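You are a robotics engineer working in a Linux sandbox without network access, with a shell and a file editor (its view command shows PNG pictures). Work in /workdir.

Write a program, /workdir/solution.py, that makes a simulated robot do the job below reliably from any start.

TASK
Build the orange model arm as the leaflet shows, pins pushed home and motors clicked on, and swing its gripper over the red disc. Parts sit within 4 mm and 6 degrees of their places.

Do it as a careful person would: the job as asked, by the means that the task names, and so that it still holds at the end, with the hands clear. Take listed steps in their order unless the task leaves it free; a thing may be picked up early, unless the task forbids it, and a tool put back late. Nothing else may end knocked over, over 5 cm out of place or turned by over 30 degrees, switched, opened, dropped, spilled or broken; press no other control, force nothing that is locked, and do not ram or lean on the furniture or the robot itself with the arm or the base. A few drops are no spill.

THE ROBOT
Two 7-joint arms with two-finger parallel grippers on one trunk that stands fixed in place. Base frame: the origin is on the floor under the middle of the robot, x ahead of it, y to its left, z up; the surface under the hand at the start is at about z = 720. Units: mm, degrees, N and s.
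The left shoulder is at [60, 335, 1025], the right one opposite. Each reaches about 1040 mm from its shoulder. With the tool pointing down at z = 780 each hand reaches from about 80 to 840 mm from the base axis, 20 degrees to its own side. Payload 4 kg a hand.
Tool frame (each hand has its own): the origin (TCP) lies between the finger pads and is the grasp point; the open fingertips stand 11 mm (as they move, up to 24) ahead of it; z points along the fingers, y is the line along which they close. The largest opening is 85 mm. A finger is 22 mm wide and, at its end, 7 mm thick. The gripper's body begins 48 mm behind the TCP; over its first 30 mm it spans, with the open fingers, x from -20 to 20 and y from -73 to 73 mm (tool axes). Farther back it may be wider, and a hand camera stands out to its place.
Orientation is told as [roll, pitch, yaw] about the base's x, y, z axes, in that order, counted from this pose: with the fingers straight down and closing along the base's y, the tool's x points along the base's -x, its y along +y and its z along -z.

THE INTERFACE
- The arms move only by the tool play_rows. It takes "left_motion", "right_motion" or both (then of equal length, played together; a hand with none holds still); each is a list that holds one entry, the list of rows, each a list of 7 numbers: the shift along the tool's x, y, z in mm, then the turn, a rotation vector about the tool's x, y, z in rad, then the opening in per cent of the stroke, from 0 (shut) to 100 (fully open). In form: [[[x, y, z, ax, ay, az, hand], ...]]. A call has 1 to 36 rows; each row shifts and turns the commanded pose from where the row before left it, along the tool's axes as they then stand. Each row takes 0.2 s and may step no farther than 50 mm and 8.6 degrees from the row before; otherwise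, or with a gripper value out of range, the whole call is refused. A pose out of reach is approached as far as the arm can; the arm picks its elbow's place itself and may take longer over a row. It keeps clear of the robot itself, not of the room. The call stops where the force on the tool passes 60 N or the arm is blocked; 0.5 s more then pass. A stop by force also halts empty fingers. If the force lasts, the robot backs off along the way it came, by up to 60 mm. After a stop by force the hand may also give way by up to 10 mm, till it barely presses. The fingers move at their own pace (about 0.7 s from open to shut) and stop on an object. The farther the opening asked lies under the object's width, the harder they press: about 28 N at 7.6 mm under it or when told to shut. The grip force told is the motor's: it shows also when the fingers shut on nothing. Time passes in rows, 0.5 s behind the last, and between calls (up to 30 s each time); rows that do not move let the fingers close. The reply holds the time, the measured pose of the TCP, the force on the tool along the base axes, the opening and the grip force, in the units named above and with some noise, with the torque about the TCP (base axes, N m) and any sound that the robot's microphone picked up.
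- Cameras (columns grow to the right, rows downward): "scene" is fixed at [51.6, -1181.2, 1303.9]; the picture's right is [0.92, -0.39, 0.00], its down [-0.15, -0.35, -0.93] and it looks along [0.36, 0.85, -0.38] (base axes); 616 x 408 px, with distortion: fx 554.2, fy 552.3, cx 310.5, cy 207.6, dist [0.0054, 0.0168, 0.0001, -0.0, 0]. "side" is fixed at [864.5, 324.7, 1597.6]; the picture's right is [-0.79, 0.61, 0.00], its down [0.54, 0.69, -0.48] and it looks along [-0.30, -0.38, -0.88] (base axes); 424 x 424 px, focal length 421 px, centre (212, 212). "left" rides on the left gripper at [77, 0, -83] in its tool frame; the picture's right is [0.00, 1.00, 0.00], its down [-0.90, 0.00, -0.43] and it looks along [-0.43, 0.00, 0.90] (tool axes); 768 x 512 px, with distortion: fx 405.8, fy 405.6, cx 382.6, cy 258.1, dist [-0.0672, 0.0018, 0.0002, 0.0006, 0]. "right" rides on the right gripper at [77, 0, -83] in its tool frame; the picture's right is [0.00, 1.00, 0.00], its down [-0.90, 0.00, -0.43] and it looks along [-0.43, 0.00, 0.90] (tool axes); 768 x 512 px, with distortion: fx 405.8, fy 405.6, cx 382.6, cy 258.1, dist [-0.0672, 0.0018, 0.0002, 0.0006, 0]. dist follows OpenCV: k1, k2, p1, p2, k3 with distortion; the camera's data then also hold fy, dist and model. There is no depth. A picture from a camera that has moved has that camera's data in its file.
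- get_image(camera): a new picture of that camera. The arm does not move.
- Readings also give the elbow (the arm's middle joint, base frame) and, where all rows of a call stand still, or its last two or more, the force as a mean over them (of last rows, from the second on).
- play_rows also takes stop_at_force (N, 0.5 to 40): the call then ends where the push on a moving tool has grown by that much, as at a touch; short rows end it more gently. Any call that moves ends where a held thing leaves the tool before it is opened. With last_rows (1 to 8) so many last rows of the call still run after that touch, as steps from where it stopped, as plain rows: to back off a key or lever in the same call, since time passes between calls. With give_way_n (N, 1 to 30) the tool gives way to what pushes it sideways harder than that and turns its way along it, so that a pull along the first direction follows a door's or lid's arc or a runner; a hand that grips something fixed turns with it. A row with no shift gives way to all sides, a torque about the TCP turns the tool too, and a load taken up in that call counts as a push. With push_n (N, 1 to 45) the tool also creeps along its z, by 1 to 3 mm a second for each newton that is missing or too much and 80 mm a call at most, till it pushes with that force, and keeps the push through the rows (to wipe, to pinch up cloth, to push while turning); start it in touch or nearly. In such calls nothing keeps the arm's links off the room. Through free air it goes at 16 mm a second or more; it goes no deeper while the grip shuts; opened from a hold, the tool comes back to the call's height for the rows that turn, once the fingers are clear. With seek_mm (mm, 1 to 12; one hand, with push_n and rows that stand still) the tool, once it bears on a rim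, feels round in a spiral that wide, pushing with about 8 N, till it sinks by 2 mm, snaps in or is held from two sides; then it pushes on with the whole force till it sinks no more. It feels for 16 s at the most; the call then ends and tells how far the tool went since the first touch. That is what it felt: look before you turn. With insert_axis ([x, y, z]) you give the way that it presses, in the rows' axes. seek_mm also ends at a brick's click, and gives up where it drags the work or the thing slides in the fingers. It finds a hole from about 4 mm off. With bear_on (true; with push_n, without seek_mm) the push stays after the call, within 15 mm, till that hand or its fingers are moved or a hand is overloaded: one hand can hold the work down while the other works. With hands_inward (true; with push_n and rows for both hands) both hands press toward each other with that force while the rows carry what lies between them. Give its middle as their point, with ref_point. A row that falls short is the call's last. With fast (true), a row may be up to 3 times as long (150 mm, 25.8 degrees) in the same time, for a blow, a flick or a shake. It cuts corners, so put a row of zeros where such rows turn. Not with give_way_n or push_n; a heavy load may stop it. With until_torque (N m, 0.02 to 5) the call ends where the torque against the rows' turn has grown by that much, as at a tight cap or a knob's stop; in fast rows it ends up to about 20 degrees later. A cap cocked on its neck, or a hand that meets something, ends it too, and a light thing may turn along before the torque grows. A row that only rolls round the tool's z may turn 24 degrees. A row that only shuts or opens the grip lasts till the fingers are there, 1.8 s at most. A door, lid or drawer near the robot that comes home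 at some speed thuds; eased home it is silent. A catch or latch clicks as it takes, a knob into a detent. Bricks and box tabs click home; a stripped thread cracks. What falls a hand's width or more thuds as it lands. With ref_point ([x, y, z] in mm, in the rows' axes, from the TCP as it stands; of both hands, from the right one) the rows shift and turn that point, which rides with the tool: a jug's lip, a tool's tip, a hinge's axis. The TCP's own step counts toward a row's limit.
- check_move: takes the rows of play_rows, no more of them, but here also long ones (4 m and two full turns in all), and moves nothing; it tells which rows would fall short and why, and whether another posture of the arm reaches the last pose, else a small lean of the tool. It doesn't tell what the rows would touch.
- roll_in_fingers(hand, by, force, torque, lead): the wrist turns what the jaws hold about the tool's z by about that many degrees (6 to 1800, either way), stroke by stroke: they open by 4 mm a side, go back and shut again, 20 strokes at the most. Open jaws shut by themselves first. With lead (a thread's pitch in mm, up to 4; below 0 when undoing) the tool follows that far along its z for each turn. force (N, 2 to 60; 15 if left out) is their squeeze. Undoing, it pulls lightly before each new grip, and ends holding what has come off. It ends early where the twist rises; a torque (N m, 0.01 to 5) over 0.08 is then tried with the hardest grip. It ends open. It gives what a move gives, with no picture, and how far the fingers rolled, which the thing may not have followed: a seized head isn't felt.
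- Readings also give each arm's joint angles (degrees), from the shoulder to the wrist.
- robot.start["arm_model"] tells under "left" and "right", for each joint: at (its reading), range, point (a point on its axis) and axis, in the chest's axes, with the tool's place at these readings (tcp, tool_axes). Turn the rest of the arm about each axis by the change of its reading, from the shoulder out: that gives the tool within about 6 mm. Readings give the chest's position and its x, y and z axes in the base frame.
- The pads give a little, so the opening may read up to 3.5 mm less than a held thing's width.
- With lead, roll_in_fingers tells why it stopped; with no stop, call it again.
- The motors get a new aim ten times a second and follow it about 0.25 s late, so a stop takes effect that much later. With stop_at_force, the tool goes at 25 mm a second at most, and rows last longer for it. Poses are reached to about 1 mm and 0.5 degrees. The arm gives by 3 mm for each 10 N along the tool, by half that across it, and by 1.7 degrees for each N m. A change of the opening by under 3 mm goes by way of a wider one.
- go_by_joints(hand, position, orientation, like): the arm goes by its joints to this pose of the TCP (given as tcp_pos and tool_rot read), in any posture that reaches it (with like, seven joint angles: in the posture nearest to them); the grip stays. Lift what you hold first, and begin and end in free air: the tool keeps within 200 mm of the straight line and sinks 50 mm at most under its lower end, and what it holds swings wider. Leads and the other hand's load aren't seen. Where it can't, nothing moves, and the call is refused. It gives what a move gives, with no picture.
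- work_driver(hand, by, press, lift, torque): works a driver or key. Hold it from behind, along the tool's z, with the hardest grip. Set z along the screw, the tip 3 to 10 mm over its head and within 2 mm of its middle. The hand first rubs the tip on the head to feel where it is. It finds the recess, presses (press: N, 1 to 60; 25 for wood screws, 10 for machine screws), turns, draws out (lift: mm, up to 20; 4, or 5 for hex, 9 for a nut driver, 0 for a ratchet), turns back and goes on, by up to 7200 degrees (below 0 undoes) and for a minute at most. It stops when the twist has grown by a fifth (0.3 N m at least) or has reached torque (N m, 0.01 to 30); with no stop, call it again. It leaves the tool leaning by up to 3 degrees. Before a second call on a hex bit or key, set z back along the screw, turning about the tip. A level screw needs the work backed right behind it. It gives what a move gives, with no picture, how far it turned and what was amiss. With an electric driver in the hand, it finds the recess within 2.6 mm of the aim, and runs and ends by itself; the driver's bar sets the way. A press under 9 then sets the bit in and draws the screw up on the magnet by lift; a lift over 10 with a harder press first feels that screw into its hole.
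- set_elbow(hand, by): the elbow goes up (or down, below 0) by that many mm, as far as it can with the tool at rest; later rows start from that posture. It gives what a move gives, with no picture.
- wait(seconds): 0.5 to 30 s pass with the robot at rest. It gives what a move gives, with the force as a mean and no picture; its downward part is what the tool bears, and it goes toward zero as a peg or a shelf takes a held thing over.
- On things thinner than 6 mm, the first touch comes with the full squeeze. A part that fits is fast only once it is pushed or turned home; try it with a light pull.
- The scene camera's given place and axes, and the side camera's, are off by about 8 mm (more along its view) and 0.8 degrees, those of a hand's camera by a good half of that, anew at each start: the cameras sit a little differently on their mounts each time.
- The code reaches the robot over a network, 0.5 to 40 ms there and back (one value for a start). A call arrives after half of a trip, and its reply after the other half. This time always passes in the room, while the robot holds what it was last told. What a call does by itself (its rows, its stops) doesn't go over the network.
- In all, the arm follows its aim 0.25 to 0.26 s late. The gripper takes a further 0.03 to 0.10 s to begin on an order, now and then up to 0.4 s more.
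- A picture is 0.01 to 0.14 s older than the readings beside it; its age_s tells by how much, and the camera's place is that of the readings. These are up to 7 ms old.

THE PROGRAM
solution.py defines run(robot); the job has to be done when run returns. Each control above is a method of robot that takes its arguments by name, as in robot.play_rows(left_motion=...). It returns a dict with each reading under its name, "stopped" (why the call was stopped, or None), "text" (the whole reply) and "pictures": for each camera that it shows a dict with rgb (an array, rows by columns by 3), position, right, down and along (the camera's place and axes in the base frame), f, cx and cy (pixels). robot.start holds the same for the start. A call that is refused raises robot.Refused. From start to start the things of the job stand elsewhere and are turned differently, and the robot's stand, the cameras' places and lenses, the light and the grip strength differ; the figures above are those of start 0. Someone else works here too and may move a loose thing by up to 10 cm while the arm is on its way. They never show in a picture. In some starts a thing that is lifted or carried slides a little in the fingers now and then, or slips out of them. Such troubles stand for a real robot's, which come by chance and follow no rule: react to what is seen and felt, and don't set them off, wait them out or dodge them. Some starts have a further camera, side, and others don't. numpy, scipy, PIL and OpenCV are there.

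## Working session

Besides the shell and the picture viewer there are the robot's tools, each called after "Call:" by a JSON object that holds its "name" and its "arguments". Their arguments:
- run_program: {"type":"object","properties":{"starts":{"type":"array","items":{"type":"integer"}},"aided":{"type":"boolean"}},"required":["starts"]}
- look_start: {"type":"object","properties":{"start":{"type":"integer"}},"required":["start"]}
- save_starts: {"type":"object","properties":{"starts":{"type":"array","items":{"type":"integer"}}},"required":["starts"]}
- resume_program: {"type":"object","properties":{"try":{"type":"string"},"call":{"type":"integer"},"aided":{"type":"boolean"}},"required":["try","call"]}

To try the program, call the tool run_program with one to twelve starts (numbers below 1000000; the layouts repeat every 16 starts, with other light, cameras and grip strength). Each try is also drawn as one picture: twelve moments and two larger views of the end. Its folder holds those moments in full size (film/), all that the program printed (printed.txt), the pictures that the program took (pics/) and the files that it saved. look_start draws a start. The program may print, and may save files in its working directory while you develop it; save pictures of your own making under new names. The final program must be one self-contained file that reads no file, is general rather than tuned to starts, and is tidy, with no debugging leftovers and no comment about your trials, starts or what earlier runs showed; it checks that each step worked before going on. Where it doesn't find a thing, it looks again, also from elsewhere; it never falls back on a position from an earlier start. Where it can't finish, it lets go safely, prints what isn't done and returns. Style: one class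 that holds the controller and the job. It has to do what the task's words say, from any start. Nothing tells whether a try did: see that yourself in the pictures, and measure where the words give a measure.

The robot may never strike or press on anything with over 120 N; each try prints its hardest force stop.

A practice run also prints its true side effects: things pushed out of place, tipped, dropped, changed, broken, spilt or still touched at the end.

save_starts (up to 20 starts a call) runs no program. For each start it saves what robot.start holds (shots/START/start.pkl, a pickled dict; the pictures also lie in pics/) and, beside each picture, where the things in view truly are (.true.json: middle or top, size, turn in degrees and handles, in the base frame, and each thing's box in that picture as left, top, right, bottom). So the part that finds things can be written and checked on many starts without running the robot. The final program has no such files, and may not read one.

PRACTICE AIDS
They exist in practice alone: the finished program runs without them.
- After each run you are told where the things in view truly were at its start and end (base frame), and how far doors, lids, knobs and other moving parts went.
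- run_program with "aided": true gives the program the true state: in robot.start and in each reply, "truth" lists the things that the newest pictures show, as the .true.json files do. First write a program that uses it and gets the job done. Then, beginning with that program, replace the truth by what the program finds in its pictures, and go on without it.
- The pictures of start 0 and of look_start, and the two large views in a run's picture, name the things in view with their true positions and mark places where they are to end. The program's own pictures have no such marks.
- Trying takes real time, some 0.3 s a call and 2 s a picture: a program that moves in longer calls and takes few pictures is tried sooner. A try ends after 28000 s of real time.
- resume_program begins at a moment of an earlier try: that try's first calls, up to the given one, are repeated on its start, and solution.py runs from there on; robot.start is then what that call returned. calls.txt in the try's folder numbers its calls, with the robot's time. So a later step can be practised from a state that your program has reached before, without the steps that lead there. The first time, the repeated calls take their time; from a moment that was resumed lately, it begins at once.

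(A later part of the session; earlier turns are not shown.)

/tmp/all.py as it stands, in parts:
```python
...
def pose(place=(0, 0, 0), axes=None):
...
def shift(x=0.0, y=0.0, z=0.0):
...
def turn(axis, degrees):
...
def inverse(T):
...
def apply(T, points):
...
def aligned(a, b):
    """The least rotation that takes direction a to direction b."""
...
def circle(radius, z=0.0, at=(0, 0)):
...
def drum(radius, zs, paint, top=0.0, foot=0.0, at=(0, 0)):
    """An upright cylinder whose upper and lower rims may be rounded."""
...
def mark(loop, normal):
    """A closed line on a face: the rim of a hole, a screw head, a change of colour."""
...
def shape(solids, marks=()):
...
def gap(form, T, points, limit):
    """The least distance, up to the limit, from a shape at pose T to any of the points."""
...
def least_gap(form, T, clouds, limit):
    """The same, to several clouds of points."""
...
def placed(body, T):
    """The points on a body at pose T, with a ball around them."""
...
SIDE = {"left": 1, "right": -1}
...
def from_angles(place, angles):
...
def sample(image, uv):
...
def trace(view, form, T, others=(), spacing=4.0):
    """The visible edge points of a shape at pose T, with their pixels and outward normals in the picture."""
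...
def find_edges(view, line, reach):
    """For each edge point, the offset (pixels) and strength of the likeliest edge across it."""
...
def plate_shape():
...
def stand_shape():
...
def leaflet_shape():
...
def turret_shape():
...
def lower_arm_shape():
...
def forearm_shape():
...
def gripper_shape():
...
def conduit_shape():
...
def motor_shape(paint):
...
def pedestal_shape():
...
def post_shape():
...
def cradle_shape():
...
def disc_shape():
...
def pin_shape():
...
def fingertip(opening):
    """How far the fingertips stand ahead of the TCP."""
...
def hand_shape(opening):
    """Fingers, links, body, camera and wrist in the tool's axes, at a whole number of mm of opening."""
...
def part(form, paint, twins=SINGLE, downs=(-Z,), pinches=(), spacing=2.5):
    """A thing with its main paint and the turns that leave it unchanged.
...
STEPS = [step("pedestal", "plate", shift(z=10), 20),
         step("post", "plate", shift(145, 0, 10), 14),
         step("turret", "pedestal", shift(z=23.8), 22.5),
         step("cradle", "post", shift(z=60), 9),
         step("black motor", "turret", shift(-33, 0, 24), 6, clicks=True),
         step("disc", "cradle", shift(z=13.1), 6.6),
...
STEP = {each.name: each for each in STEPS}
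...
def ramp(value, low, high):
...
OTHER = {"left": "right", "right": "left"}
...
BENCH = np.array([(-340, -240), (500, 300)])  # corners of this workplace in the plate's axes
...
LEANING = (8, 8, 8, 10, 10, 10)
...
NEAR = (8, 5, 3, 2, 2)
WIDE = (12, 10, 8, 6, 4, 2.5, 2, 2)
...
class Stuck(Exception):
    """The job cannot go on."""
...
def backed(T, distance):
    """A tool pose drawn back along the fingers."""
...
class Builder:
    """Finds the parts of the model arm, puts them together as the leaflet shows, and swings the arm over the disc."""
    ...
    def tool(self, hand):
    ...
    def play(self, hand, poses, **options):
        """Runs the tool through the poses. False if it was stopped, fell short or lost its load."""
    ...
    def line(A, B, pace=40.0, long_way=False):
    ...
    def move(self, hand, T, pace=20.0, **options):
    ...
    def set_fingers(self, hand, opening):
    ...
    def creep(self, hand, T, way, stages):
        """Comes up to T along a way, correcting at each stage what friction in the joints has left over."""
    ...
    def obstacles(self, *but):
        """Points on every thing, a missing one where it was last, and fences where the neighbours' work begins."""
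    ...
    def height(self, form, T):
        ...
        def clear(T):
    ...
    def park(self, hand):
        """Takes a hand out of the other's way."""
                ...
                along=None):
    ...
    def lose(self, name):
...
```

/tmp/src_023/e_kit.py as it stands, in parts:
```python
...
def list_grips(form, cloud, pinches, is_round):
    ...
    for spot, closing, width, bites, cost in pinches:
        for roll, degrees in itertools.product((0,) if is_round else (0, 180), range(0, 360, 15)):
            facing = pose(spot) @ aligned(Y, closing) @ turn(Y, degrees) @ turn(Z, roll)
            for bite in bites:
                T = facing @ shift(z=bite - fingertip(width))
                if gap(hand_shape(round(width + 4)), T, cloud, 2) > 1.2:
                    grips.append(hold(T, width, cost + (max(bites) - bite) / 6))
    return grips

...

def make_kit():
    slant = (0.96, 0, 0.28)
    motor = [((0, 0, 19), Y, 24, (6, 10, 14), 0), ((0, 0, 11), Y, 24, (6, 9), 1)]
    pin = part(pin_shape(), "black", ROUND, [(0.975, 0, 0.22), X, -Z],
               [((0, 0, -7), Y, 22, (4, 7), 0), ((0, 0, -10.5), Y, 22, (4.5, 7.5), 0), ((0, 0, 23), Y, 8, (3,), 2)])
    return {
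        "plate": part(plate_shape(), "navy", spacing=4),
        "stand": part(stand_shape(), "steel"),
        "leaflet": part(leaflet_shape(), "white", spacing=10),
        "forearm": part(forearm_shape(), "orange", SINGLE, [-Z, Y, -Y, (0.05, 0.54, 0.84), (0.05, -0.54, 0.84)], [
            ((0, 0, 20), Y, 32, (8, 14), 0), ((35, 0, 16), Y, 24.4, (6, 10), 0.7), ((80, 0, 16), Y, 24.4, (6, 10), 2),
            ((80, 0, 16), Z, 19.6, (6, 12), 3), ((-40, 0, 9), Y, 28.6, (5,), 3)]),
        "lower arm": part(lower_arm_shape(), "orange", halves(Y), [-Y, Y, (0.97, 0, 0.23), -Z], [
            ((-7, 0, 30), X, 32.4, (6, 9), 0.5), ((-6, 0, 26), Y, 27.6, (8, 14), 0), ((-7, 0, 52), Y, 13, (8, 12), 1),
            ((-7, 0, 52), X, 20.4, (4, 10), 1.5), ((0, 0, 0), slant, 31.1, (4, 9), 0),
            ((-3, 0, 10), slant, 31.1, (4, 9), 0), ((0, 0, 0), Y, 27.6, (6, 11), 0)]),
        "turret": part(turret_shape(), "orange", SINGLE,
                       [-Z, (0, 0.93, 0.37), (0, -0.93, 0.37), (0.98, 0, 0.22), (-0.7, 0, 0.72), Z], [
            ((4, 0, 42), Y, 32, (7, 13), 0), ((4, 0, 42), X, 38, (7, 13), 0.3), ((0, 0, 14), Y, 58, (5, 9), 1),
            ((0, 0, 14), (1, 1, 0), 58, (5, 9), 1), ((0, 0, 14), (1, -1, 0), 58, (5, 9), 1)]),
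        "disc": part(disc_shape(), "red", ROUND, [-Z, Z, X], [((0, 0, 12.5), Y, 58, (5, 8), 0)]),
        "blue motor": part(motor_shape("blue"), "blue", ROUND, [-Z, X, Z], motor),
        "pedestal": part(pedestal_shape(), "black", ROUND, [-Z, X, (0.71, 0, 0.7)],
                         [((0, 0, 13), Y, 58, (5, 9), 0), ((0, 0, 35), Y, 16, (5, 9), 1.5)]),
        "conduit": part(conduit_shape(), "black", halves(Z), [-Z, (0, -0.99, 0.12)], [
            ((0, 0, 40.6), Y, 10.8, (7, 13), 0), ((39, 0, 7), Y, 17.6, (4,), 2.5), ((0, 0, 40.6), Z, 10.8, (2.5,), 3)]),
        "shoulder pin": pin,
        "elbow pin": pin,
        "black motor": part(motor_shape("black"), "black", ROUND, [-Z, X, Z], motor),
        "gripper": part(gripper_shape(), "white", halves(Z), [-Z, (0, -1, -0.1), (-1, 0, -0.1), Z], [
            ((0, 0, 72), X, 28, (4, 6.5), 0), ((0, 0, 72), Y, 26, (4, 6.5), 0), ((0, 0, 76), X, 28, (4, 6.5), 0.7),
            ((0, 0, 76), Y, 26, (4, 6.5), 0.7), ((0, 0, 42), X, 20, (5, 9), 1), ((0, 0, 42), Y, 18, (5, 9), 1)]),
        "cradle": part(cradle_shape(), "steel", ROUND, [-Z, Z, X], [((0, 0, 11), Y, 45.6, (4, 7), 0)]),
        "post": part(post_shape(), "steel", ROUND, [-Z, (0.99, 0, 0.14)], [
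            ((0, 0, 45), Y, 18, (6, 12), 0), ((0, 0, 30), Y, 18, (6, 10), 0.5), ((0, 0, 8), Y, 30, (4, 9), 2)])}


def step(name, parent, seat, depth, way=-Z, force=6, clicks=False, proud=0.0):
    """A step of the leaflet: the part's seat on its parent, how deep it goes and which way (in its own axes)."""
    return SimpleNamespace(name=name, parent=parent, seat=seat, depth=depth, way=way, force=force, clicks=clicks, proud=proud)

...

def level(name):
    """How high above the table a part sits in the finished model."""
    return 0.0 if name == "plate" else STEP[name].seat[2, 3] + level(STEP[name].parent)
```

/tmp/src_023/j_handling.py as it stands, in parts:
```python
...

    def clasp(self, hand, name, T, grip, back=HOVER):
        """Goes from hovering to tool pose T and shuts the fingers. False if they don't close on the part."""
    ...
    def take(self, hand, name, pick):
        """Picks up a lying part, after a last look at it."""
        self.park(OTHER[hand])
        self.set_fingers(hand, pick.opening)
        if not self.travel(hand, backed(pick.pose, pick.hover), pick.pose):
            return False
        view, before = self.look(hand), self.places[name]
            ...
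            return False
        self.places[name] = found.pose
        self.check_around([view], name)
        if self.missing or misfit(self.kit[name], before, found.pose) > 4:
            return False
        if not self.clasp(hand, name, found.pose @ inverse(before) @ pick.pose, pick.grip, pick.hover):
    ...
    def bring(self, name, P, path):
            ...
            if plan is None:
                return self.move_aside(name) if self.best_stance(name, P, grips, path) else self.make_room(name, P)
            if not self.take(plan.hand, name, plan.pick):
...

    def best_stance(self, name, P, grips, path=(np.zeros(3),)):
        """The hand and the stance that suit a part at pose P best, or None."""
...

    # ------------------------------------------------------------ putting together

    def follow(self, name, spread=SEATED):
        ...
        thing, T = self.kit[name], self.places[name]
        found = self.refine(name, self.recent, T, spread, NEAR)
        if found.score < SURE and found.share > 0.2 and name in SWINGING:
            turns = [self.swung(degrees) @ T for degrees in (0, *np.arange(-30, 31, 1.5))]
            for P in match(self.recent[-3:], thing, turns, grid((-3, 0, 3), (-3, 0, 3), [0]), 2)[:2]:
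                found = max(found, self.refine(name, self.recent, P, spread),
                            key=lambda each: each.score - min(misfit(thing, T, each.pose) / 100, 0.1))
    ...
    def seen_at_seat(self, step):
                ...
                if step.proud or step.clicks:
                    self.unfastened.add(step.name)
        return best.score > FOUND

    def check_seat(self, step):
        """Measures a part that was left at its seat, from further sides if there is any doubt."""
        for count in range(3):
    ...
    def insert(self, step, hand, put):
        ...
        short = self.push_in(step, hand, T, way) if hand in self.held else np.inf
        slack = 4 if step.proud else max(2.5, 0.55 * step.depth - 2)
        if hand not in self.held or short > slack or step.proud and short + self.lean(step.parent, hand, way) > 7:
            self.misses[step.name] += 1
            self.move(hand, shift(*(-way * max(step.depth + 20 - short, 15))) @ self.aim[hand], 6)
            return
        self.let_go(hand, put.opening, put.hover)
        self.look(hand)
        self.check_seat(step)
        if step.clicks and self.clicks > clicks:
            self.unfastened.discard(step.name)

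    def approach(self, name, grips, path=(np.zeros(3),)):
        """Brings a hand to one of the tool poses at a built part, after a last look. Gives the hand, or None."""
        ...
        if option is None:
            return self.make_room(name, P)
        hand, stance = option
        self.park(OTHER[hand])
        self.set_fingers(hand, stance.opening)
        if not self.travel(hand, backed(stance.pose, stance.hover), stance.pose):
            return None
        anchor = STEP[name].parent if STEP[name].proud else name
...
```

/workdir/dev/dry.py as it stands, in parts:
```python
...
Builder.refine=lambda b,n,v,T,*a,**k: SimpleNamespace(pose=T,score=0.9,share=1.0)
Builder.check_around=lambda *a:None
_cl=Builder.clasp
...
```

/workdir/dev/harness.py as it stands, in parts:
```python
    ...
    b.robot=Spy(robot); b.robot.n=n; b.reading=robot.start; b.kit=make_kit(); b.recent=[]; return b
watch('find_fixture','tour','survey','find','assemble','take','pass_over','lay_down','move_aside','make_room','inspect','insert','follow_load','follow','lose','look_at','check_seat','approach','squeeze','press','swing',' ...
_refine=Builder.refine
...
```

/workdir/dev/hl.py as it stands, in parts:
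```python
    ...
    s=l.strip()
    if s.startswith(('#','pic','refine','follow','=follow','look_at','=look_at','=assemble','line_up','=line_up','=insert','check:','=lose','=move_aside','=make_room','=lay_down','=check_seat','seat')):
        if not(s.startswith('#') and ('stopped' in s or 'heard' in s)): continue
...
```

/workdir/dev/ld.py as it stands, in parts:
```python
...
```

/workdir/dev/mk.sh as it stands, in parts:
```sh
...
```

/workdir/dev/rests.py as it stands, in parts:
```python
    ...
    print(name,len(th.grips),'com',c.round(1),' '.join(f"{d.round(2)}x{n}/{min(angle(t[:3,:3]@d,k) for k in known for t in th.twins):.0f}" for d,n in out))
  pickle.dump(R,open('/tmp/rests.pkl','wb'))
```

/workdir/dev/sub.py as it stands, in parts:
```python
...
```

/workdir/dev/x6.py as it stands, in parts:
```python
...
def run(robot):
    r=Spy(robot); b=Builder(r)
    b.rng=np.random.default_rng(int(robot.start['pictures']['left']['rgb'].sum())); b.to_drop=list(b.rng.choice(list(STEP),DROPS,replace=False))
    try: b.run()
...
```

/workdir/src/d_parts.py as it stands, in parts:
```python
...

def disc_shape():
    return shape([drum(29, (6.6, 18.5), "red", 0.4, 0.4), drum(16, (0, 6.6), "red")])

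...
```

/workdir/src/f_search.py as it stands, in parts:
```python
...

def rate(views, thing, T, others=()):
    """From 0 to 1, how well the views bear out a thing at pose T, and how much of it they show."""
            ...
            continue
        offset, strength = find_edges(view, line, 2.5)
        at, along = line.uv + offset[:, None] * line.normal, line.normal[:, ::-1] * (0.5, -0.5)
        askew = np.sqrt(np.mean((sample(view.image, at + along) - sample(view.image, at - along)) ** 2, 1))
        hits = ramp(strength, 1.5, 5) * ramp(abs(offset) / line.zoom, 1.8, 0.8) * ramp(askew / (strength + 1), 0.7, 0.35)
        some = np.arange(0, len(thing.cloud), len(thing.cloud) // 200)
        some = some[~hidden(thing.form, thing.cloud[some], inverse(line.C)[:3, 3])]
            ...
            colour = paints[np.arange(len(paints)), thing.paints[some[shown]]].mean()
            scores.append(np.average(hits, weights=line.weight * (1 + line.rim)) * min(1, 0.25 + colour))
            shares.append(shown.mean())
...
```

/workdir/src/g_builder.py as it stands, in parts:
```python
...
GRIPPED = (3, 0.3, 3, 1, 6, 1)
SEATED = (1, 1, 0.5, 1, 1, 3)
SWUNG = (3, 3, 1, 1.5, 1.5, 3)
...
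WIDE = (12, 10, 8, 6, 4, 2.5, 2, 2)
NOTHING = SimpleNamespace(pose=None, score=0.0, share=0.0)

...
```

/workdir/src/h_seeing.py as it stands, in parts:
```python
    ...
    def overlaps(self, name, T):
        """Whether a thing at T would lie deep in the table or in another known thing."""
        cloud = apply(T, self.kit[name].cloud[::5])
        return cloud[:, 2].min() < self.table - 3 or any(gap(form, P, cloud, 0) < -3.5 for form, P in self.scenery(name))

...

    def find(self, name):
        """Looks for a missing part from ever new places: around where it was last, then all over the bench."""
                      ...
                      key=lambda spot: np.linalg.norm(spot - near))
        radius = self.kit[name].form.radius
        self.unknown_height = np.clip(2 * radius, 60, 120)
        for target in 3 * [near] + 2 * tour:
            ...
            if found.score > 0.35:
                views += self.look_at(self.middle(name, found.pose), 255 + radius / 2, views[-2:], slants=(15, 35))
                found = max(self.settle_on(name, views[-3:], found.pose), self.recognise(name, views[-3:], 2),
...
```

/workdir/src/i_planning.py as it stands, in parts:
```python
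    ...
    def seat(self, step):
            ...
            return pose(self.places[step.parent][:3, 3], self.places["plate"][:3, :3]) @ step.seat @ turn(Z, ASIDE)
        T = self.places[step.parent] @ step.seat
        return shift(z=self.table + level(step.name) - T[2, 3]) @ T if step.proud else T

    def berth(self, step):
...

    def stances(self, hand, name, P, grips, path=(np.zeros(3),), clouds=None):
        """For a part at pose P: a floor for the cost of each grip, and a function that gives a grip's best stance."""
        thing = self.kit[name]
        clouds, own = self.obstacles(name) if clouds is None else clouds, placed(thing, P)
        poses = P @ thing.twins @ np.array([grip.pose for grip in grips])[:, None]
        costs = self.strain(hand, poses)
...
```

```bash
cd /workdir && python3 dev/multi.py "023_start4:(509,180,745):90:114" "023_start4:(509,180,745):90:117" "023_start4:turret:90:121+" 023_start13:"black motor":60:$(ls runs/023_start13 | grep '^v' | tail -1 | cut -c2-4)+ ; cat > /tmp/t.py <<'E'
exec(open('/workdir/dev/ld.py').read())
st,n=pickle.load(open('runs/023_start4/s117.pkl','rb')); b,v=load('023_start4','117'); vars(b).update(st)
P=b.places['turret']; print(br(P), b.height(b.kit['turret'].form,P))
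for n,T in b.places.items():
    if n!='turret': print(n, round(gap(b.kit['turret'].form,P,placed(b.kit[n],T).points,60),1),end='; ')
E
python3 /tmp/t.py
```

```text
<[509.6 194.  747.9] [ 90.1  15.2 -11.3]> -1.0778210118890001
plate 60; leaflet 60; stand 12.7; forearm 60; lower arm 60; disc 60; blue motor 60; conduit 60; shoulder pin 60; elbow pin 60; black motor 60; gripper 60; cradle 60; pedestal 60; post 60; 
```

View /workdir/v/a.png

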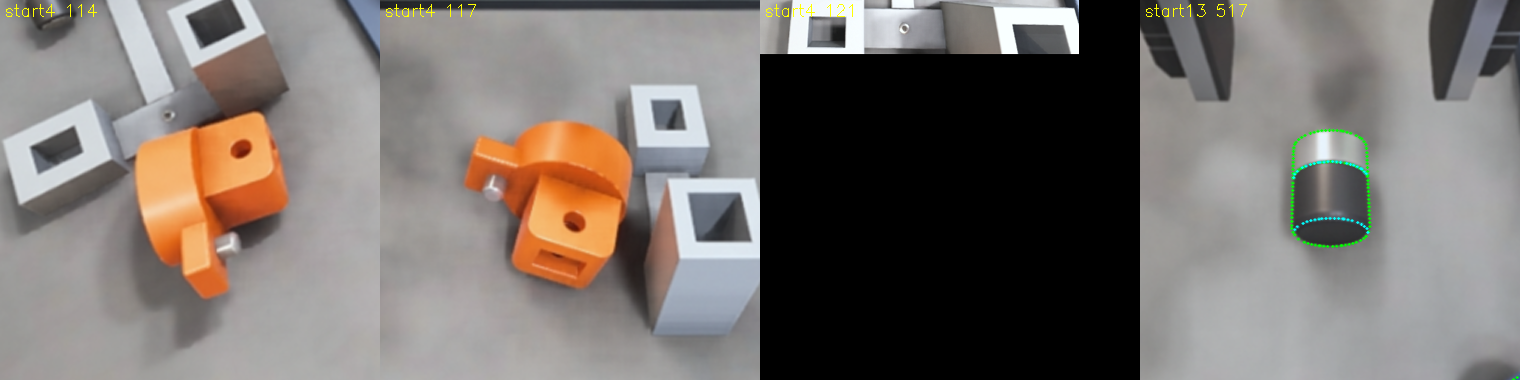

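```bash
cd /workdir && cat > dev/mc.py <<'E'
# mc.py seed count part...   fallen-part sweep of the planner (kinematic, perfect vision)
import sys
ARGS=sys.argv[1:]; sys.argv=sys.argv[:1]
exec(open('dev/dry.py').read())
import os,re
R=pickle.load(open('/tmp/rests.pkl','rb'))
if not os.environ.get('ROUTES'):
    def travel(b,h,g,*e): return b.play(h,b.line(b.aim[h],g))
    Builder.travel=travel
    Builder.look_at=lambda b,*a,**k: []
note('move_aside',lambda b,a,r: f'aside({a[0]})')
if hasattr(Builder,'rake'):
    _rk=Builder.rake
    def rake(b,n):
        P=b.places[n]; b.raked=None; _rk(b,n); ev.append('RAKE')
        if n in b.missing: b.places[n]=b.missing.pop(n)
    Builder.rake=rake
def case(name,seed):
    r=np.random.default_rng(seed); k=int(r.integers(16)); b=from_truth(k); b.robot.obj=dict.fromkeys(SIDE,0)
    for st in STEPS:
        if st.name==name: break
        b.places[st.name]=b.seat(st); b.built.append(st.name)
    th=b.kit[name]; old=b.middle(name); del b.places[name]
    w=np.array([n for d,n in R[name]])**0.5; j=r.choice(len(w),p=w/w.sum()); d=R[name][j][0]
    clouds=b.obstacles()
    while True:
        T=turn(Z,r.uniform(0,360))@aligned(d,-Z); f=r.random()
        c=old*f+(1-f)*b.seat(st)[:3,3]+r.normal(0,60,3); c[2]=0
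        T=shift(*(c-apply(T,th.form.middle)))@T; T[2,3]-=b.height(th.form,T)
        x,y,_=apply(inverse(b.places['plate']),c)
        if abs(x-70)<125 and abs(y)<60: T[2,3]+=10.3
        if BENCH[0,0]<x<BENCH[1,0] and y>BENCH[0,1]+15 and least_gap(th.form,T,clouds,3)>0.1 and not b.overlaps(name,shift(z=-2)@T): break
    b.places[name]=T; g=least_gap(th.form,shift(z=1)@T,clouds,99); near=min((n for n in b.places if n!=name),key=lambda n:gap(th.form,T,placed(b.kit[n],b.places[n]).points,99))
    return b,st,f'{name} s{seed} L{k} down{d.round(1)} at {c[:2].round()} gap {g:.0f} {near}'
def run_case(name,seed):
    b,st,txt=case(name,seed); ev.clear(); t=time.time(); res='LOOP'
    try:
        for n in range(9):
            b.assemble(st)
            if name in b.built: res='ok'; break
    except Stuck as e: res='STUCK '+str(e)[:30]
    except Exception: res=traceback.format_exc()
    return res,txt,re.sub(r'\s+',' ',' '.join(ev).replace(name,'')),time.time()-t
if ARGS:
  for name in ARGS[2:]:
    out=[]
    for seed in range(int(ARGS[0]),int(ARGS[0])+int(ARGS[1])):
        res,txt,e,t=run_case(name,seed); out.append((res=='ok',t,'RAKE' in e))
        if res!='ok' or 'RAKE' in e or t>40 or os.environ.get('ALL'): print('  ',res[:600],'|',txt,'|',e[:110],f'{t:.0f}s',flush=True)
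    print(name,'ok',sum(o[0] for o in out),'/',len(out),'raked',sum(o[2] for o in out),f'mean {np.mean([o[1] for o in out]):.1f}s',flush=True)
E
(timeout 550 python3 dev/mc.py 0 25 pedestal turret cradle > /tmp/m1.txt 2>&1 &); timeout 550 python3 dev/mc.py 0 25 disc "lower arm" forearm > /tmp/m2.txt 2>&1; sleep 5; cut -c1-170 /tmp/m1.txt /tmp/m2.txt
```

```text
pedestal ok 25 / 25 raked 0 mean 9.4s
turret ok 25 / 25 raked 0 mean 3.8s
   ok | cradle s4 L11 down[0. 0. 1.] at [ 520. -149.] gap 22 plate |  l15/1.6 passTrue -> r30/0.7 55s
   LOOP | disc s4 L11 down[0. 0. 1.] at [ 530. -148.] gap 6 plate |  blue motor r0/0.0 laid aside(blue motor) aside() lower arm r14/2.1 laid aside(lower arm) aside() lowe
   STUCK there is no room for the hand  | disc s11 L2 down[0. 0. 1.] at [ 555. -274.] gap 0 plate |  r22/2.6 laid aside() forearm r0/0.0 laid aside(forearm) aside() 47s
   LOOP | disc s16 L8 down[0. 0. 1.] at [ 628. -302.] gap 1 forearm |  forearm r15/1.5 laid aside(forearm) aside() gripper r0/0.0 laid aside(gripper) aside() conduit r0/0
   STUCK there is no room for the hand  | disc s18 L14 down[0. 0. 1.] at [740. -48.] gap 9 gripper |  gripper l15/0.7 laid aside(gripper) aside() forearm r0/0.0 laid asid
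   STUCK there is no room for the hand  | disc s20 L14 down[0. 0. 1.] at [ 610. -228.] gap 64 plate |  11s
```

```bash
cd /workdir && cat > /tmp/e.py <<'E'
exec(open('/workdir/dev/sub.py').read())
# ---- kit
sub('e','''        for roll, degrees in itertools.product((0,) if is_round else (0, 180), range(0, 360, 15)):
            facing = pose(spot) @ aligned(Y, closing) @ turn(Y, degrees) @ turn(Z, roll)
            for bite in bites:
                T = facing @ shift(z=bite - fingertip(width))
                if gap(hand_shape(round(width + 4)), T, cloud, 2) > 1.2:
''','''        for roll, degrees in itertools.product((0,) if is_round and closing is Y else (0, 180), range(0, 360, 15)):
            facing = pose(spot) @ aligned(Y, closing) @ turn(Y, degrees) @ turn(Z, roll)
            for bite in bites:  # The least bites hold only aslant, with a corner of the pads.
                T = facing @ shift(z=bite - fingertip(width))
                if (bite > 2 or degrees % 90) and gap(hand_shape(round(width + 4)), T, cloud, 2) > 1.2:
''')
s=open('/workdir/src/e_kit.py').read(); a=s.index('def make_kit'); b=s.index('def step(')
s=s[:a]+'''def make_kit():
    slant = (0.96, 0, 0.28)
    motor = [((0, 0, 19), Y, 24, (6, 10, 14), 0), ((0, 0, 11), Y, 24, (6, 9), 1), ((0, 0, 15), Y, 24, (1,), 2.5),
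             ((0, 0, 3), Y, 24, (5,), 2.5), ((0, 0, 26), Y, 24, (5,), 2.5), ((0, 0, 15), Z, 30.1, (3,), 4)]
    pin = part(pin_shape(), "black", ROUND, [(0.975, 0, 0.22), X, -Z], [
        ((0, 0, -7), Y, 22, (4, 7), 0), ((0, 0, -10.5), Y, 22, (4.5, 7.5), 0), ((0, 0, 23), Y, 8, (3,), 2),
        ((0, 0, -8), Y, 22, (0,), 3), ((0, 0, 7.3), Z, 48.2, (4,), 5)])
    return {
        "plate": part(plate_shape(), "navy", spacing=4),
        "stand": part(stand_shape(), "steel"),
        "leaflet": part(leaflet_shape(), "white", spacing=10),
        "forearm": part(forearm_shape(), "orange", SINGLE, [-Z, Y, -Y, (0.05, 0.54, 0.84), (0.05, -0.54, 0.84)], [
            ((0, 0, 20), Y, 32, (8, 14), 0), ((35, 0, 16), Y, 24.4, (6, 10), 0.7), ((80, 0, 16), Y, 24.4, (6, 10), 2),
            ((80, 0, 16), Z, 19.6, (6, 12), 3), ((-40, 0, 9), Y, 28.6, (5,), 3), ((-40, 0, 8.5), Z, 16, (5,), 4),
            ((155, 0, 13), Y, 31.8, (5,), 5)]),
        "lower arm": part(lower_arm_shape(), "orange", halves(Y), [-Y, Y, (0.97, 0, 0.23), -Z], [
            ((-7, 0, 30), X, 32.4, (6, 9), 0.5), ((-6, 0, 26), Y, 27.6, (8, 14), 0), ((-7, 0, 52), Y, 13, (8, 12), 1),
            ((-7, 0, 52), X, 20.4, (4, 10), 1.5), ((0, 0, 0), slant, 31.1, (4, 9), 0),
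            ((-3, 0, 10), slant, 31.1, (4, 9), 0), ((0, 0, 0), Y, 27.6, (6, 11), 0)]),
        "turret": part(turret_shape(), "orange", SINGLE,
                       [-Z, (0, 0.93, 0.37), (0, -0.93, 0.37), (0.98, 0, 0.22), (-0.7, 0, 0.72), Z], [
            ((4, 0, 42), Y, 32, (7, 13), 0), ((4, 0, 42), X, 38, (7, 13), 0.3), ((0, 0, 14), Y, 58, (5, 9), 1),
            ((0, 0, 14), (1, 1, 0), 58, (5, 9), 1), ((0, 0, 14), (1, -1, 0), 58, (5, 9), 1),
            ((0, 23, 12), Z, 24, (4.5,), 4), ((0, -23, 12), Z, 24, (4.5,), 4), ((-38, 0, 18), Y, 28, (5,), 4)]),
        "disc": part(disc_shape(), "red", ROUND, [-Z, Z, X], [
            ((0, 0, 12.5), Y, 58, (5, 8), 0), ((0, 0, 12.5), Y, 58, (2.5, 1), 3), ((23, 0, 12.5), Z, 12, (4.5,), 4)]),
        "blue motor": part(motor_shape("blue"), "blue", ROUND, [-Z, X, Z], motor),
        "pedestal": part(pedestal_shape(), "black", ROUND, [-Z, X, (0.71, 0, 0.7)], [
            ((0, 0, 13), Y, 58, (5, 9), 0), ((0, 0, 35), Y, 16, (5, 9), 1.5), ((20, 0, 12), Z, 23.7, (6,), 4)]),
        "conduit": part(conduit_shape(), "black", halves(Z), [-Z, (0, -0.99, 0.12)], [
            ((0, 0, 40.6), Y, 10.8, (7, 13), 0), ((39, 0, 7), Y, 17.6, (4,), 2.5), ((0, 0, 40.6), Z, 10.8, (2.5,), 3),
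            ((39, 0, 6), X, 17.6, (4, 1), 3)]),
        "shoulder pin": pin,
        "elbow pin": pin,
        "black motor": part(motor_shape("black"), "black", ROUND, [-Z, X, Z], motor),
        "gripper": part(gripper_shape(), "white", halves(Z), [-Z, (0, -1, -0.1), (-1, 0, -0.1), Z], [
            ((0, 0, 72), X, 28, (4, 6.5), 0), ((0, 0, 72), Y, 26, (4, 6.5), 0), ((0, 0, 76), X, 28, (4, 6.5), 0.7),
            ((0, 0, 76), Y, 26, (4, 6.5), 0.7), ((0, 0, 42), X, 20, (5, 9), 1), ((0, 0, 42), Y, 18, (5, 9), 1)]),
        "cradle": part(cradle_shape(), "steel", ROUND, [-Z, Z, X], [
            ((0, 0, 11), Y, 45.6, (4, 7), 0), ((0, 0, 10), Y, 45.6, (1,), 3), ((12, 0, 10), Z, 19.7, (6,), 4)]),
        "post": part(post_shape(), "steel", ROUND, [-Z, (0.99, 0, 0.14)], [
            ((0, 0, 45), Y, 18, (6, 12), 0), ((0, 0, 30), Y, 18, (6, 10), 0.5), ((0, 0, 8), Y, 30, (4, 9), 2),
            ((0, 0, 40), Y, 18, (1,), 3)])}


# The flat, round parts look alike either way up: the pose turned over, and a shape with the marks that tell.
FACES = {"cradle": (shift(z=19.7) @ turn(X, 180), cradle_shape()),
         "disc": (shift(z=25.1) @ turn(X, 180), disc_shape([mark(circle(radius, 18.5), Z) for radius in (10.6, 20.8, 25.9)]))}


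'''+s[b:]
s=s[:s.index('\n\ndef level(')]
open('/workdir/src/e_kit.py','w').write(s)
sub('d','''def disc_shape():
    return shape([drum(29, (6.6, 18.5), "red", 0.4, 0.4), drum(16, (0, 6.6), "red")])''','''def disc_shape(pattern=()):
    return shape([drum(29, (6.6, 18.5), "red", 0.4, 0.4), drum(16, (0, 6.6), "red")], pattern)''')
# ---- search
sub('f','''def rate(views''','''def edge_hits(view, line):
    """From 0 to 1, how well the picture bears out each edge point."""
    offset, strength = find_edges(view, line, 2.5)
    at, along = line.uv + offset[:, None] * line.normal, line.normal[:, ::-1] * (0.5, -0.5)
    askew = np.sqrt(np.mean((sample(view.image, at + along) - sample(view.image, at - along)) ** 2, 1))
    return ramp(strength, 1.5, 5) * ramp(abs(offset) / line.zoom, 1.8, 0.8) * ramp(askew / (strength + 1), 0.7, 0.35)


def marks_seen(views, form, T):
    """How well the views bear out the marks on a shape's faces; with none in sight, as well as by chance."""
    hits, weights = [0.25], [5.0]
    for view in views:
        line = trace(view, form, T)
        if len(line.uv) >= 8:
            hits.extend(edge_hits(view, line))
            weights.extend(line.weight * (line.owner < 0))
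    return np.average(hits, weights=weights)


def rate(views''')
sub('f','''        offset, strength = find_edges(view, line, 2.5)
        at, along = line.uv + offset[:, None] * line.normal, line.normal[:, ::-1] * (0.5, -0.5)
        askew = np.sqrt(np.mean((sample(view.image, at + along) - sample(view.image, at - along)) ** 2, 1))
        hits = ramp(strength, 1.5, 5) * ramp(abs(offset) / line.zoom, 1.8, 0.8) * ramp(askew / (strength + 1), 0.7, 0.35)
''','')
sub('f','np.average(hits, weights=line.weight * (1 + line.rim))','np.average(edge_hits(view, line), weights=line.weight * (1 + line.rim))')
# ---- seeing
sub('h','''        cloud = apply(T, self.kit[name].cloud[::5])
''','''        thing = self.kit[name]
        cloud = apply(T, np.vstack([thing.cloud[::5], *(s.middle for s in thing.form.solids)]))
''')
sub('h','''    def find(self, name):''','''    def right_way_up(self, name, views, T):
        """Of a flat, round part at T and the same turned over, the pose that a look at its face bears out."""
        over, marked = FACES[name]
        views = views + self.look_at(self.middle(name, T), 260, slants=(15, 35, 55), along=T[:3, 2])
        poses = [self.refine(name, views, P, LEANING, WIDE).pose for P in (T, T @ over)]
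        return max(poses, key=lambda P: marks_seen(views, marked, P))

    def find(self, name):''')
sub('h','''                self.places[name] = found.pose
                break
        else:
            raise Stuck(f"the {name} was not found")''','''                T = self.right_way_up(name, views[-2:], found.pose) if name in FACES else found.pose
                self.places[name] = shift(z=max(self.table - apply(T, form.points)[:, 2].min(), 0)) @ T
                break
        else:
            raise Stuck(f"the {name} was not found")''')
sub('h','''        radius = self.kit[name].form.radius
        self.unknown_height = np.clip(2 * radius, 60, 120)''','''        form = self.kit[name].form
        self.unknown_height = np.clip(2 * form.radius, 60, 120)''')
sub('h','255 + radius / 2','255 + form.radius / 2')
# ---- planning
sub('i','''        T = self.places[step.parent] @ step.seat
        return shift(z=self.table + level(step.name) - T[2, 3]) @ T if step.proud else T
''','''        return self.places[step.parent] @ step.seat
''')
sub('i','''path=(np.zeros(3),), clouds=None):''','''path=STILL, but=()):''')
sub('i','''self.obstacles(name) if clouds is None else clouds, placed(thing, P)''','''self.obstacles(name, *but), placed(thing, P)''')
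sub('g','''SEATED = (1, 1, 0.5, 1, 1, 3)''','''SEATED = (1, 1, 0.03, 1, 1, 3)''')
sub('g','''NOTHING = Simple''','''
STILL = (np.zeros(3),)  # the path of a hand that stays where it is
NOTHING = Simple''')
# ---- handling
sub('j','''self.move_aside(name) if self.best_stance(name, P, grips, path) else self.make_room(name, P)''',
 '''self.move_aside(name) if self.best_stance(name, P, grips, path) else self.clear_seat(name, P, grips, path)''')
s=open('/workdir/src/j_handling.py').read(); a=s.index('    def best_stance'); b=s.index('    # ------------------------------------------------------------ putting')
s=s[:a]+'''    def best_stance(self, name, P, grips, path=STILL, but=()):
        """The hand and the stance that suit a part at pose P best, or None."""
        options = [(hand, stance) for hand in SIDE
                   for stance in self.shortlist(grips, self.stances(hand, name, P, grips, path, but), 8)]
        return min(options, key=lambda entry: entry[1].cost, default=None)

    def in_the_way(self, name, P, grips, path=STILL, tried=()):
        """A loose part that has to go before a hand has room at a part at pose P, or None if that wouldn't help."""
        near = self.loose_near(self.kit[name].form, [P], 100, name, *tried)
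        return next((each for k, each in enumerate(near) if self.best_stance(name, P, grips, path, near[:k + 1])), None)

    def clear_seat(self, name, P, grips, path):
        neighbour = self.in_the_way(name, P, grips, path)
        if neighbour is None:
            raise Stuck(f"there is no room for the hand at the seat of the {name}")
        self.move_aside(neighbour)

    def move_aside(self, name, tried=()):
        """Takes a loose part by any grip and lays it on a free patch, or else makes room for that."""
        grips, P = self.kit[name].grips, self.places[name]
        option = self.best_stance(name, P, grips) or self.best_stance(name, P, leaning(grips))
        if option is None:
            neighbour = self.in_the_way(name, P, grips, tried=tried)
            return self.move_aside(neighbour, (name, *tried)) if neighbour else self.rake(name)
        if self.take(option[0], name, option[1]):
            self.lay_down(option[0])

    def rake(self, name):
        """Drags a part that leaves the fingers no room into the open, with the shut fingertips on top of it."""
        def room(way):
            flat = apply(inverse(self.places["plate"]), self.middle(name) + way)[:2]
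            return min(np.minimum(flat - BENCH[0], BENCH[1] - flat).min() - 60, 0) + sum(
                least_gap(thing.form, shift(*(part * way + 1.5 * Z)) @ P, clouds, 40 * part) / part for part in (0.1, 0.3, 0.6, 1))

        thing, P, clouds = self.kit[name], self.places[name], self.obstacles(name)
        points = apply(P, thing.cloud)
        top = points[np.argmax(points[:, 2] - 0.1 * np.linalg.norm((points - self.middle(name))[:, :2], axis=1))]
        grips = [hold(inverse(P) @ from_angles(top + 5 * Z, (0, lean, yaw)) @ shift(z=-fingertip(0)), 0, lean / 20, (0,))
                 for lean in (0, 20, 40) for yaw in range(0, 360, 30)]
        for way in sorted(50 * ROUND[:, :3, 0], key=room, reverse=True)[:8]:
            option = self.best_stance(name, P, grips, [0 * way, way / 3, way / 1.5, way])
            if option:
                break
        else:
            raise Stuck(f"the {name} lies where no hand can get at it")
        hand, stance = option
        if self.hover(hand, stance):
            if self.creep(hand, stance.pose, stance.pose[:3, 2], (22, 6)):
                self.move(hand, shift(z=-12) @ self.aim[hand], 2, stop_at_force=3)
                self.move(hand, shift(*way) @ self.aim[hand], 5, stop_at_force=10)
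                self.places[name] = shift(*(self.tool(hand) - stance.pose)[:2, 3]) @ P
            self.let_go(hand, 0, stance.hover)
            self.lose(name)

'''+s[b:]
open('/workdir/src/j_handling.py','w').write(s)
sub('j','''    def clasp(self''','''    def hover(self, hand, stance):
        """Brings an empty hand before a stance, with the other out of its way. False if it doesn't get there."""
        self.park(OTHER[hand])
        self.set_fingers(hand, stance.opening)
        return self.travel(hand, backed(stance.pose, stance.hover), stance.pose)

    def clasp(self''')
sub('j','''        self.park(OTHER[hand])
        self.set_fingers(hand, pick.opening)
        if not self.travel(hand, backed(pick.pose, pick.hover), pick.pose):
''','''        if not self.hover(hand, pick):
''')
sub('j','''            return self.make_room(name, P)
        hand, stance = option
        self.park(OTHER[hand])
        self.set_fingers(hand, stance.opening)
        if not self.travel(hand, backed(stance.pose, stance.hover), stance.pose):
''','''            return self.clear_seat(name, P, grips, path)
        hand, stance = option
        if not self.hover(hand, stance):
''')
sub('j','def approach(self, name, grips, path=(np.zeros(3),))','def approach(self, name, grips, path=STILL)')
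sub('j','''found = self.refine(name, self.recent, T, spread, NEAR)
''','''found = self.refine(name, self.recent, T, spread, NEAR, pose(T[:3, 3]))
''')
sub('j','''self.refine(name, self.recent, P, spread),''','''self.refine(name, self.recent, P, spread, axes=pose(P[:3, 3])),''')
sub('j','''                    self.unfastened.add(step.name)
''','''                    self.unfastened.add(step.name)
                else:  # Its seat tells its height better than a picture does.
                    self.places[step.name][2, 3] = self.seat(step)[2, 3]
                    self.follow(step.name)
''')
sub('j','''        slack = 4 if step.proud else max(2.5, 0.55 * step.depth - 2)
''','''        clicked = step.clicks and self.clicks > clicks
        slack = 4 if step.proud else np.inf if clicked else max(2.5, 0.55 * step.depth - 2)
''')
sub('j','''        if step.clicks and self.clicks > clicks:
            self.unfastened''','''        if clicked:
            self.unfastened''')
sub('j','''self.aim[hand], 6)
            return
''','''self.aim[hand], 6)
            if hand in self.held and self.misses[step.name] == 5:  # Begin afresh with this part.
                self.lay_down(hand)
                if step.name in self.places:
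                    self.lose(step.name)
            return
''')
sub('/workdir/dev/harness.py',"'make_room'","'rake','right_way_up','clear_seat'")
E
python3 /tmp/e.py && cat > /tmp/t.py <<'E'
exec(open('/workdir/dev/ld.py').read())
for run,name,ns in (('023_start9','cradle',['226','229','232','236']),('023_start12','disc',['203','207','210','214'])):
    b,v=load(run,ns[-1]); T=b.places[name]; V=[also(b,run,n) for n in ns]
    over,marked=FACES[name]
    for vs in (V[1:3],V[1:],V[2:],V[3:]):
        print(name,len(vs),[(round(f.score,2),round(marks_seen(vs,marked,f.pose),2)) for P in (T,T@over) for f in [b.refine(name,vs,P,LEANING,WIDE)]])
E
python3 /tmp/t.py
```

```text
cradle 2 [(np.float64(0.78), np.float64(0.31)), (np.float64(0.77), np.float64(0.4))]
cradle 3 [(np.float64(0.47), np.float64(0.19)), (np.float64(0.8), np.float64(0.54))]
cradle 2 [(np.float64(0.46), np.float64(0.21)), (np.float64(0.72), np.float64(0.64))]
cradle 1 [(np.float64(0.41), np.float64(0.07)), (np.float64(0.74), np.float64(0.76))]
disc 2 [(np.float64(0.73), np.float64(0.25)), (np.float64(0.75), np.float64(0.57))]
disc 3 [(np.float64(0.75), np.float64(0.25)), (np.float64(0.76), np.float64(0.45))]
disc 2 [(np.float64(0.79), np.float64(0.25)), (np.float64(0.77), np.float64(0.43))]
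disc 1 [(np.float64(0.84), np.float64(0.25)), (np.float64(0.86), np.float64(0.46))]
```

```bash
cd /workdir && sed -i 's/for radius in (10.6, 20.8, 25.9)/for radius in (11.2, 21.4, 25.3)/' src/e_kit.py && python3 /tmp/t.py | tail -4 | sed 's/np.float64//g'; sed -i "s/^Builder.check_around=lambda \*a:None/Builder.check_around=lambda *a:None/" dev/dry.py
cat > /tmp/mc.sh <<'E'
#!/bin/bash
cd /workdir; s=$1; n=$2
python3 dev/mc.py $s $n cradle disc "lower arm" forearm "black motor" "blue motor" turret > /tmp/m1.txt 2>&1 &
python3 dev/mc.py $s $n conduit "shoulder pin" "elbow pin" gripper post pedestal > /tmp/m2.txt 2>&1; wait
E
python3 -c "exec(open('dev/base.py').read()); K=make_kit(); print({n:len(t.grips) for n,t in K.items()})"; timeout 560 bash /tmp/mc.sh 0 20; cut -c1-190 /tmp/m1.txt /tmp/m2.txt
```

```text
disc 2 [((0.73), (0.25)), ((0.75), (0.57))]
disc 3 [((0.75), (0.25)), ((0.76), (0.49))]
disc 2 [((0.79), (0.25)), ((0.77), (0.47))]
disc 1 [((0.84), (0.25)), ((0.86), (0.5))]
{'plate': 0, 'stand': 0, 'leaflet': 0, 'forearm': 280, 'lower arm': 278, 'turret': 262, 'disc': 98, 'blue motor': 236, 'pedestal': 63, 'conduit': 172, 'shoulder pin': 181, 'elbow pin': 181, 'black motor': 236, 'gripper': 464, 'cradle': 116, 'post': 117}
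   ok | cradle s4 L11 down[0. 0. 1.] at [ 520. -149.] gap 22 plate |  l15/1.6 passTrue -> r30/0.7 64s
   ok | cradle s16 L8 down[0. 0. 1.] at [ 620. -259.] gap 1 plate |  forearm r0/4.1 laid aside(forearm) aside() l30/4.6 passTrue -> r15/0.2 48s
cradle ok 20 / 20 raked 0 mean 8.0s
   ok | disc s4 L11 down[0. 0. 1.] at [ 530. -148.] gap 6 plate |  l0/4.1 passTrue -> r45/2.5 50s
disc ok 20 / 20 raked 0 mean 10.7s
   STUCK the lower arm lies where no ha | lower arm s3 L12 down[ 1.  -0.   0.2] at [953.  42.] gap 1 leaflet |  2s
   ok | lower arm s8 L11 down[0. 1. 0.] at [658. -35.] gap 1 plate | RAKE aside() r31/3.2 -> r60/4.5 13s
lower arm ok 19 / 20 raked 1 mean 3.6s
   ok | forearm s5 L10 down[ 0.1 -0.5  0.8] at [ 691. -423.] gap 40 leaflet |  r33/1.9 passTrue -> l30/1.3 52s
   STUCK the conduit lies where no hand | conduit s19 L9 down[ 0.  0. -1.] at [ 590. -103.] gap 1 plate |  19s
conduit ok 19 / 20 raked 0 mean 4.6s
   ok | shoulder pin s10 L12 down[1. 0. 0.] at [630.  97.] gap 8 stand |  l0/6.7 passTrue -> r21/3.6 53s
```

```bash
cd /workdir && pkill -f dev/mc.py; python3 - <<'E'
exec(open('/workdir/dev/sub.py').read())
sub('/workdir/dev/x6.py',"b.to_drop=list(b.rng.choice(list(STEP),DROPS,replace=False))","HEAVY=['pedestal','turret','cradle','disc','lower arm','forearm']; b.to_drop=list(b.rng.choice(HEAVY,3,replace=False))+list(b.rng.choice([n for n in STEP if n not in HEAVY],1))")
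E
bash dev/mk.sh dev/x6.py; mkdir -p /tmp/mcw && rm -rf /tmp/mcw/* && (nohup bash -c 'cd /workdir; python3 dev/mc.py 0 20 "black motor" "blue motor" turret "elbow pin" gripper post pedestal forearm "shoulder pin" > /tmp/m1.txt 2>&1' >/dev/null 2>&1 &)
```

```text
(no output)
```

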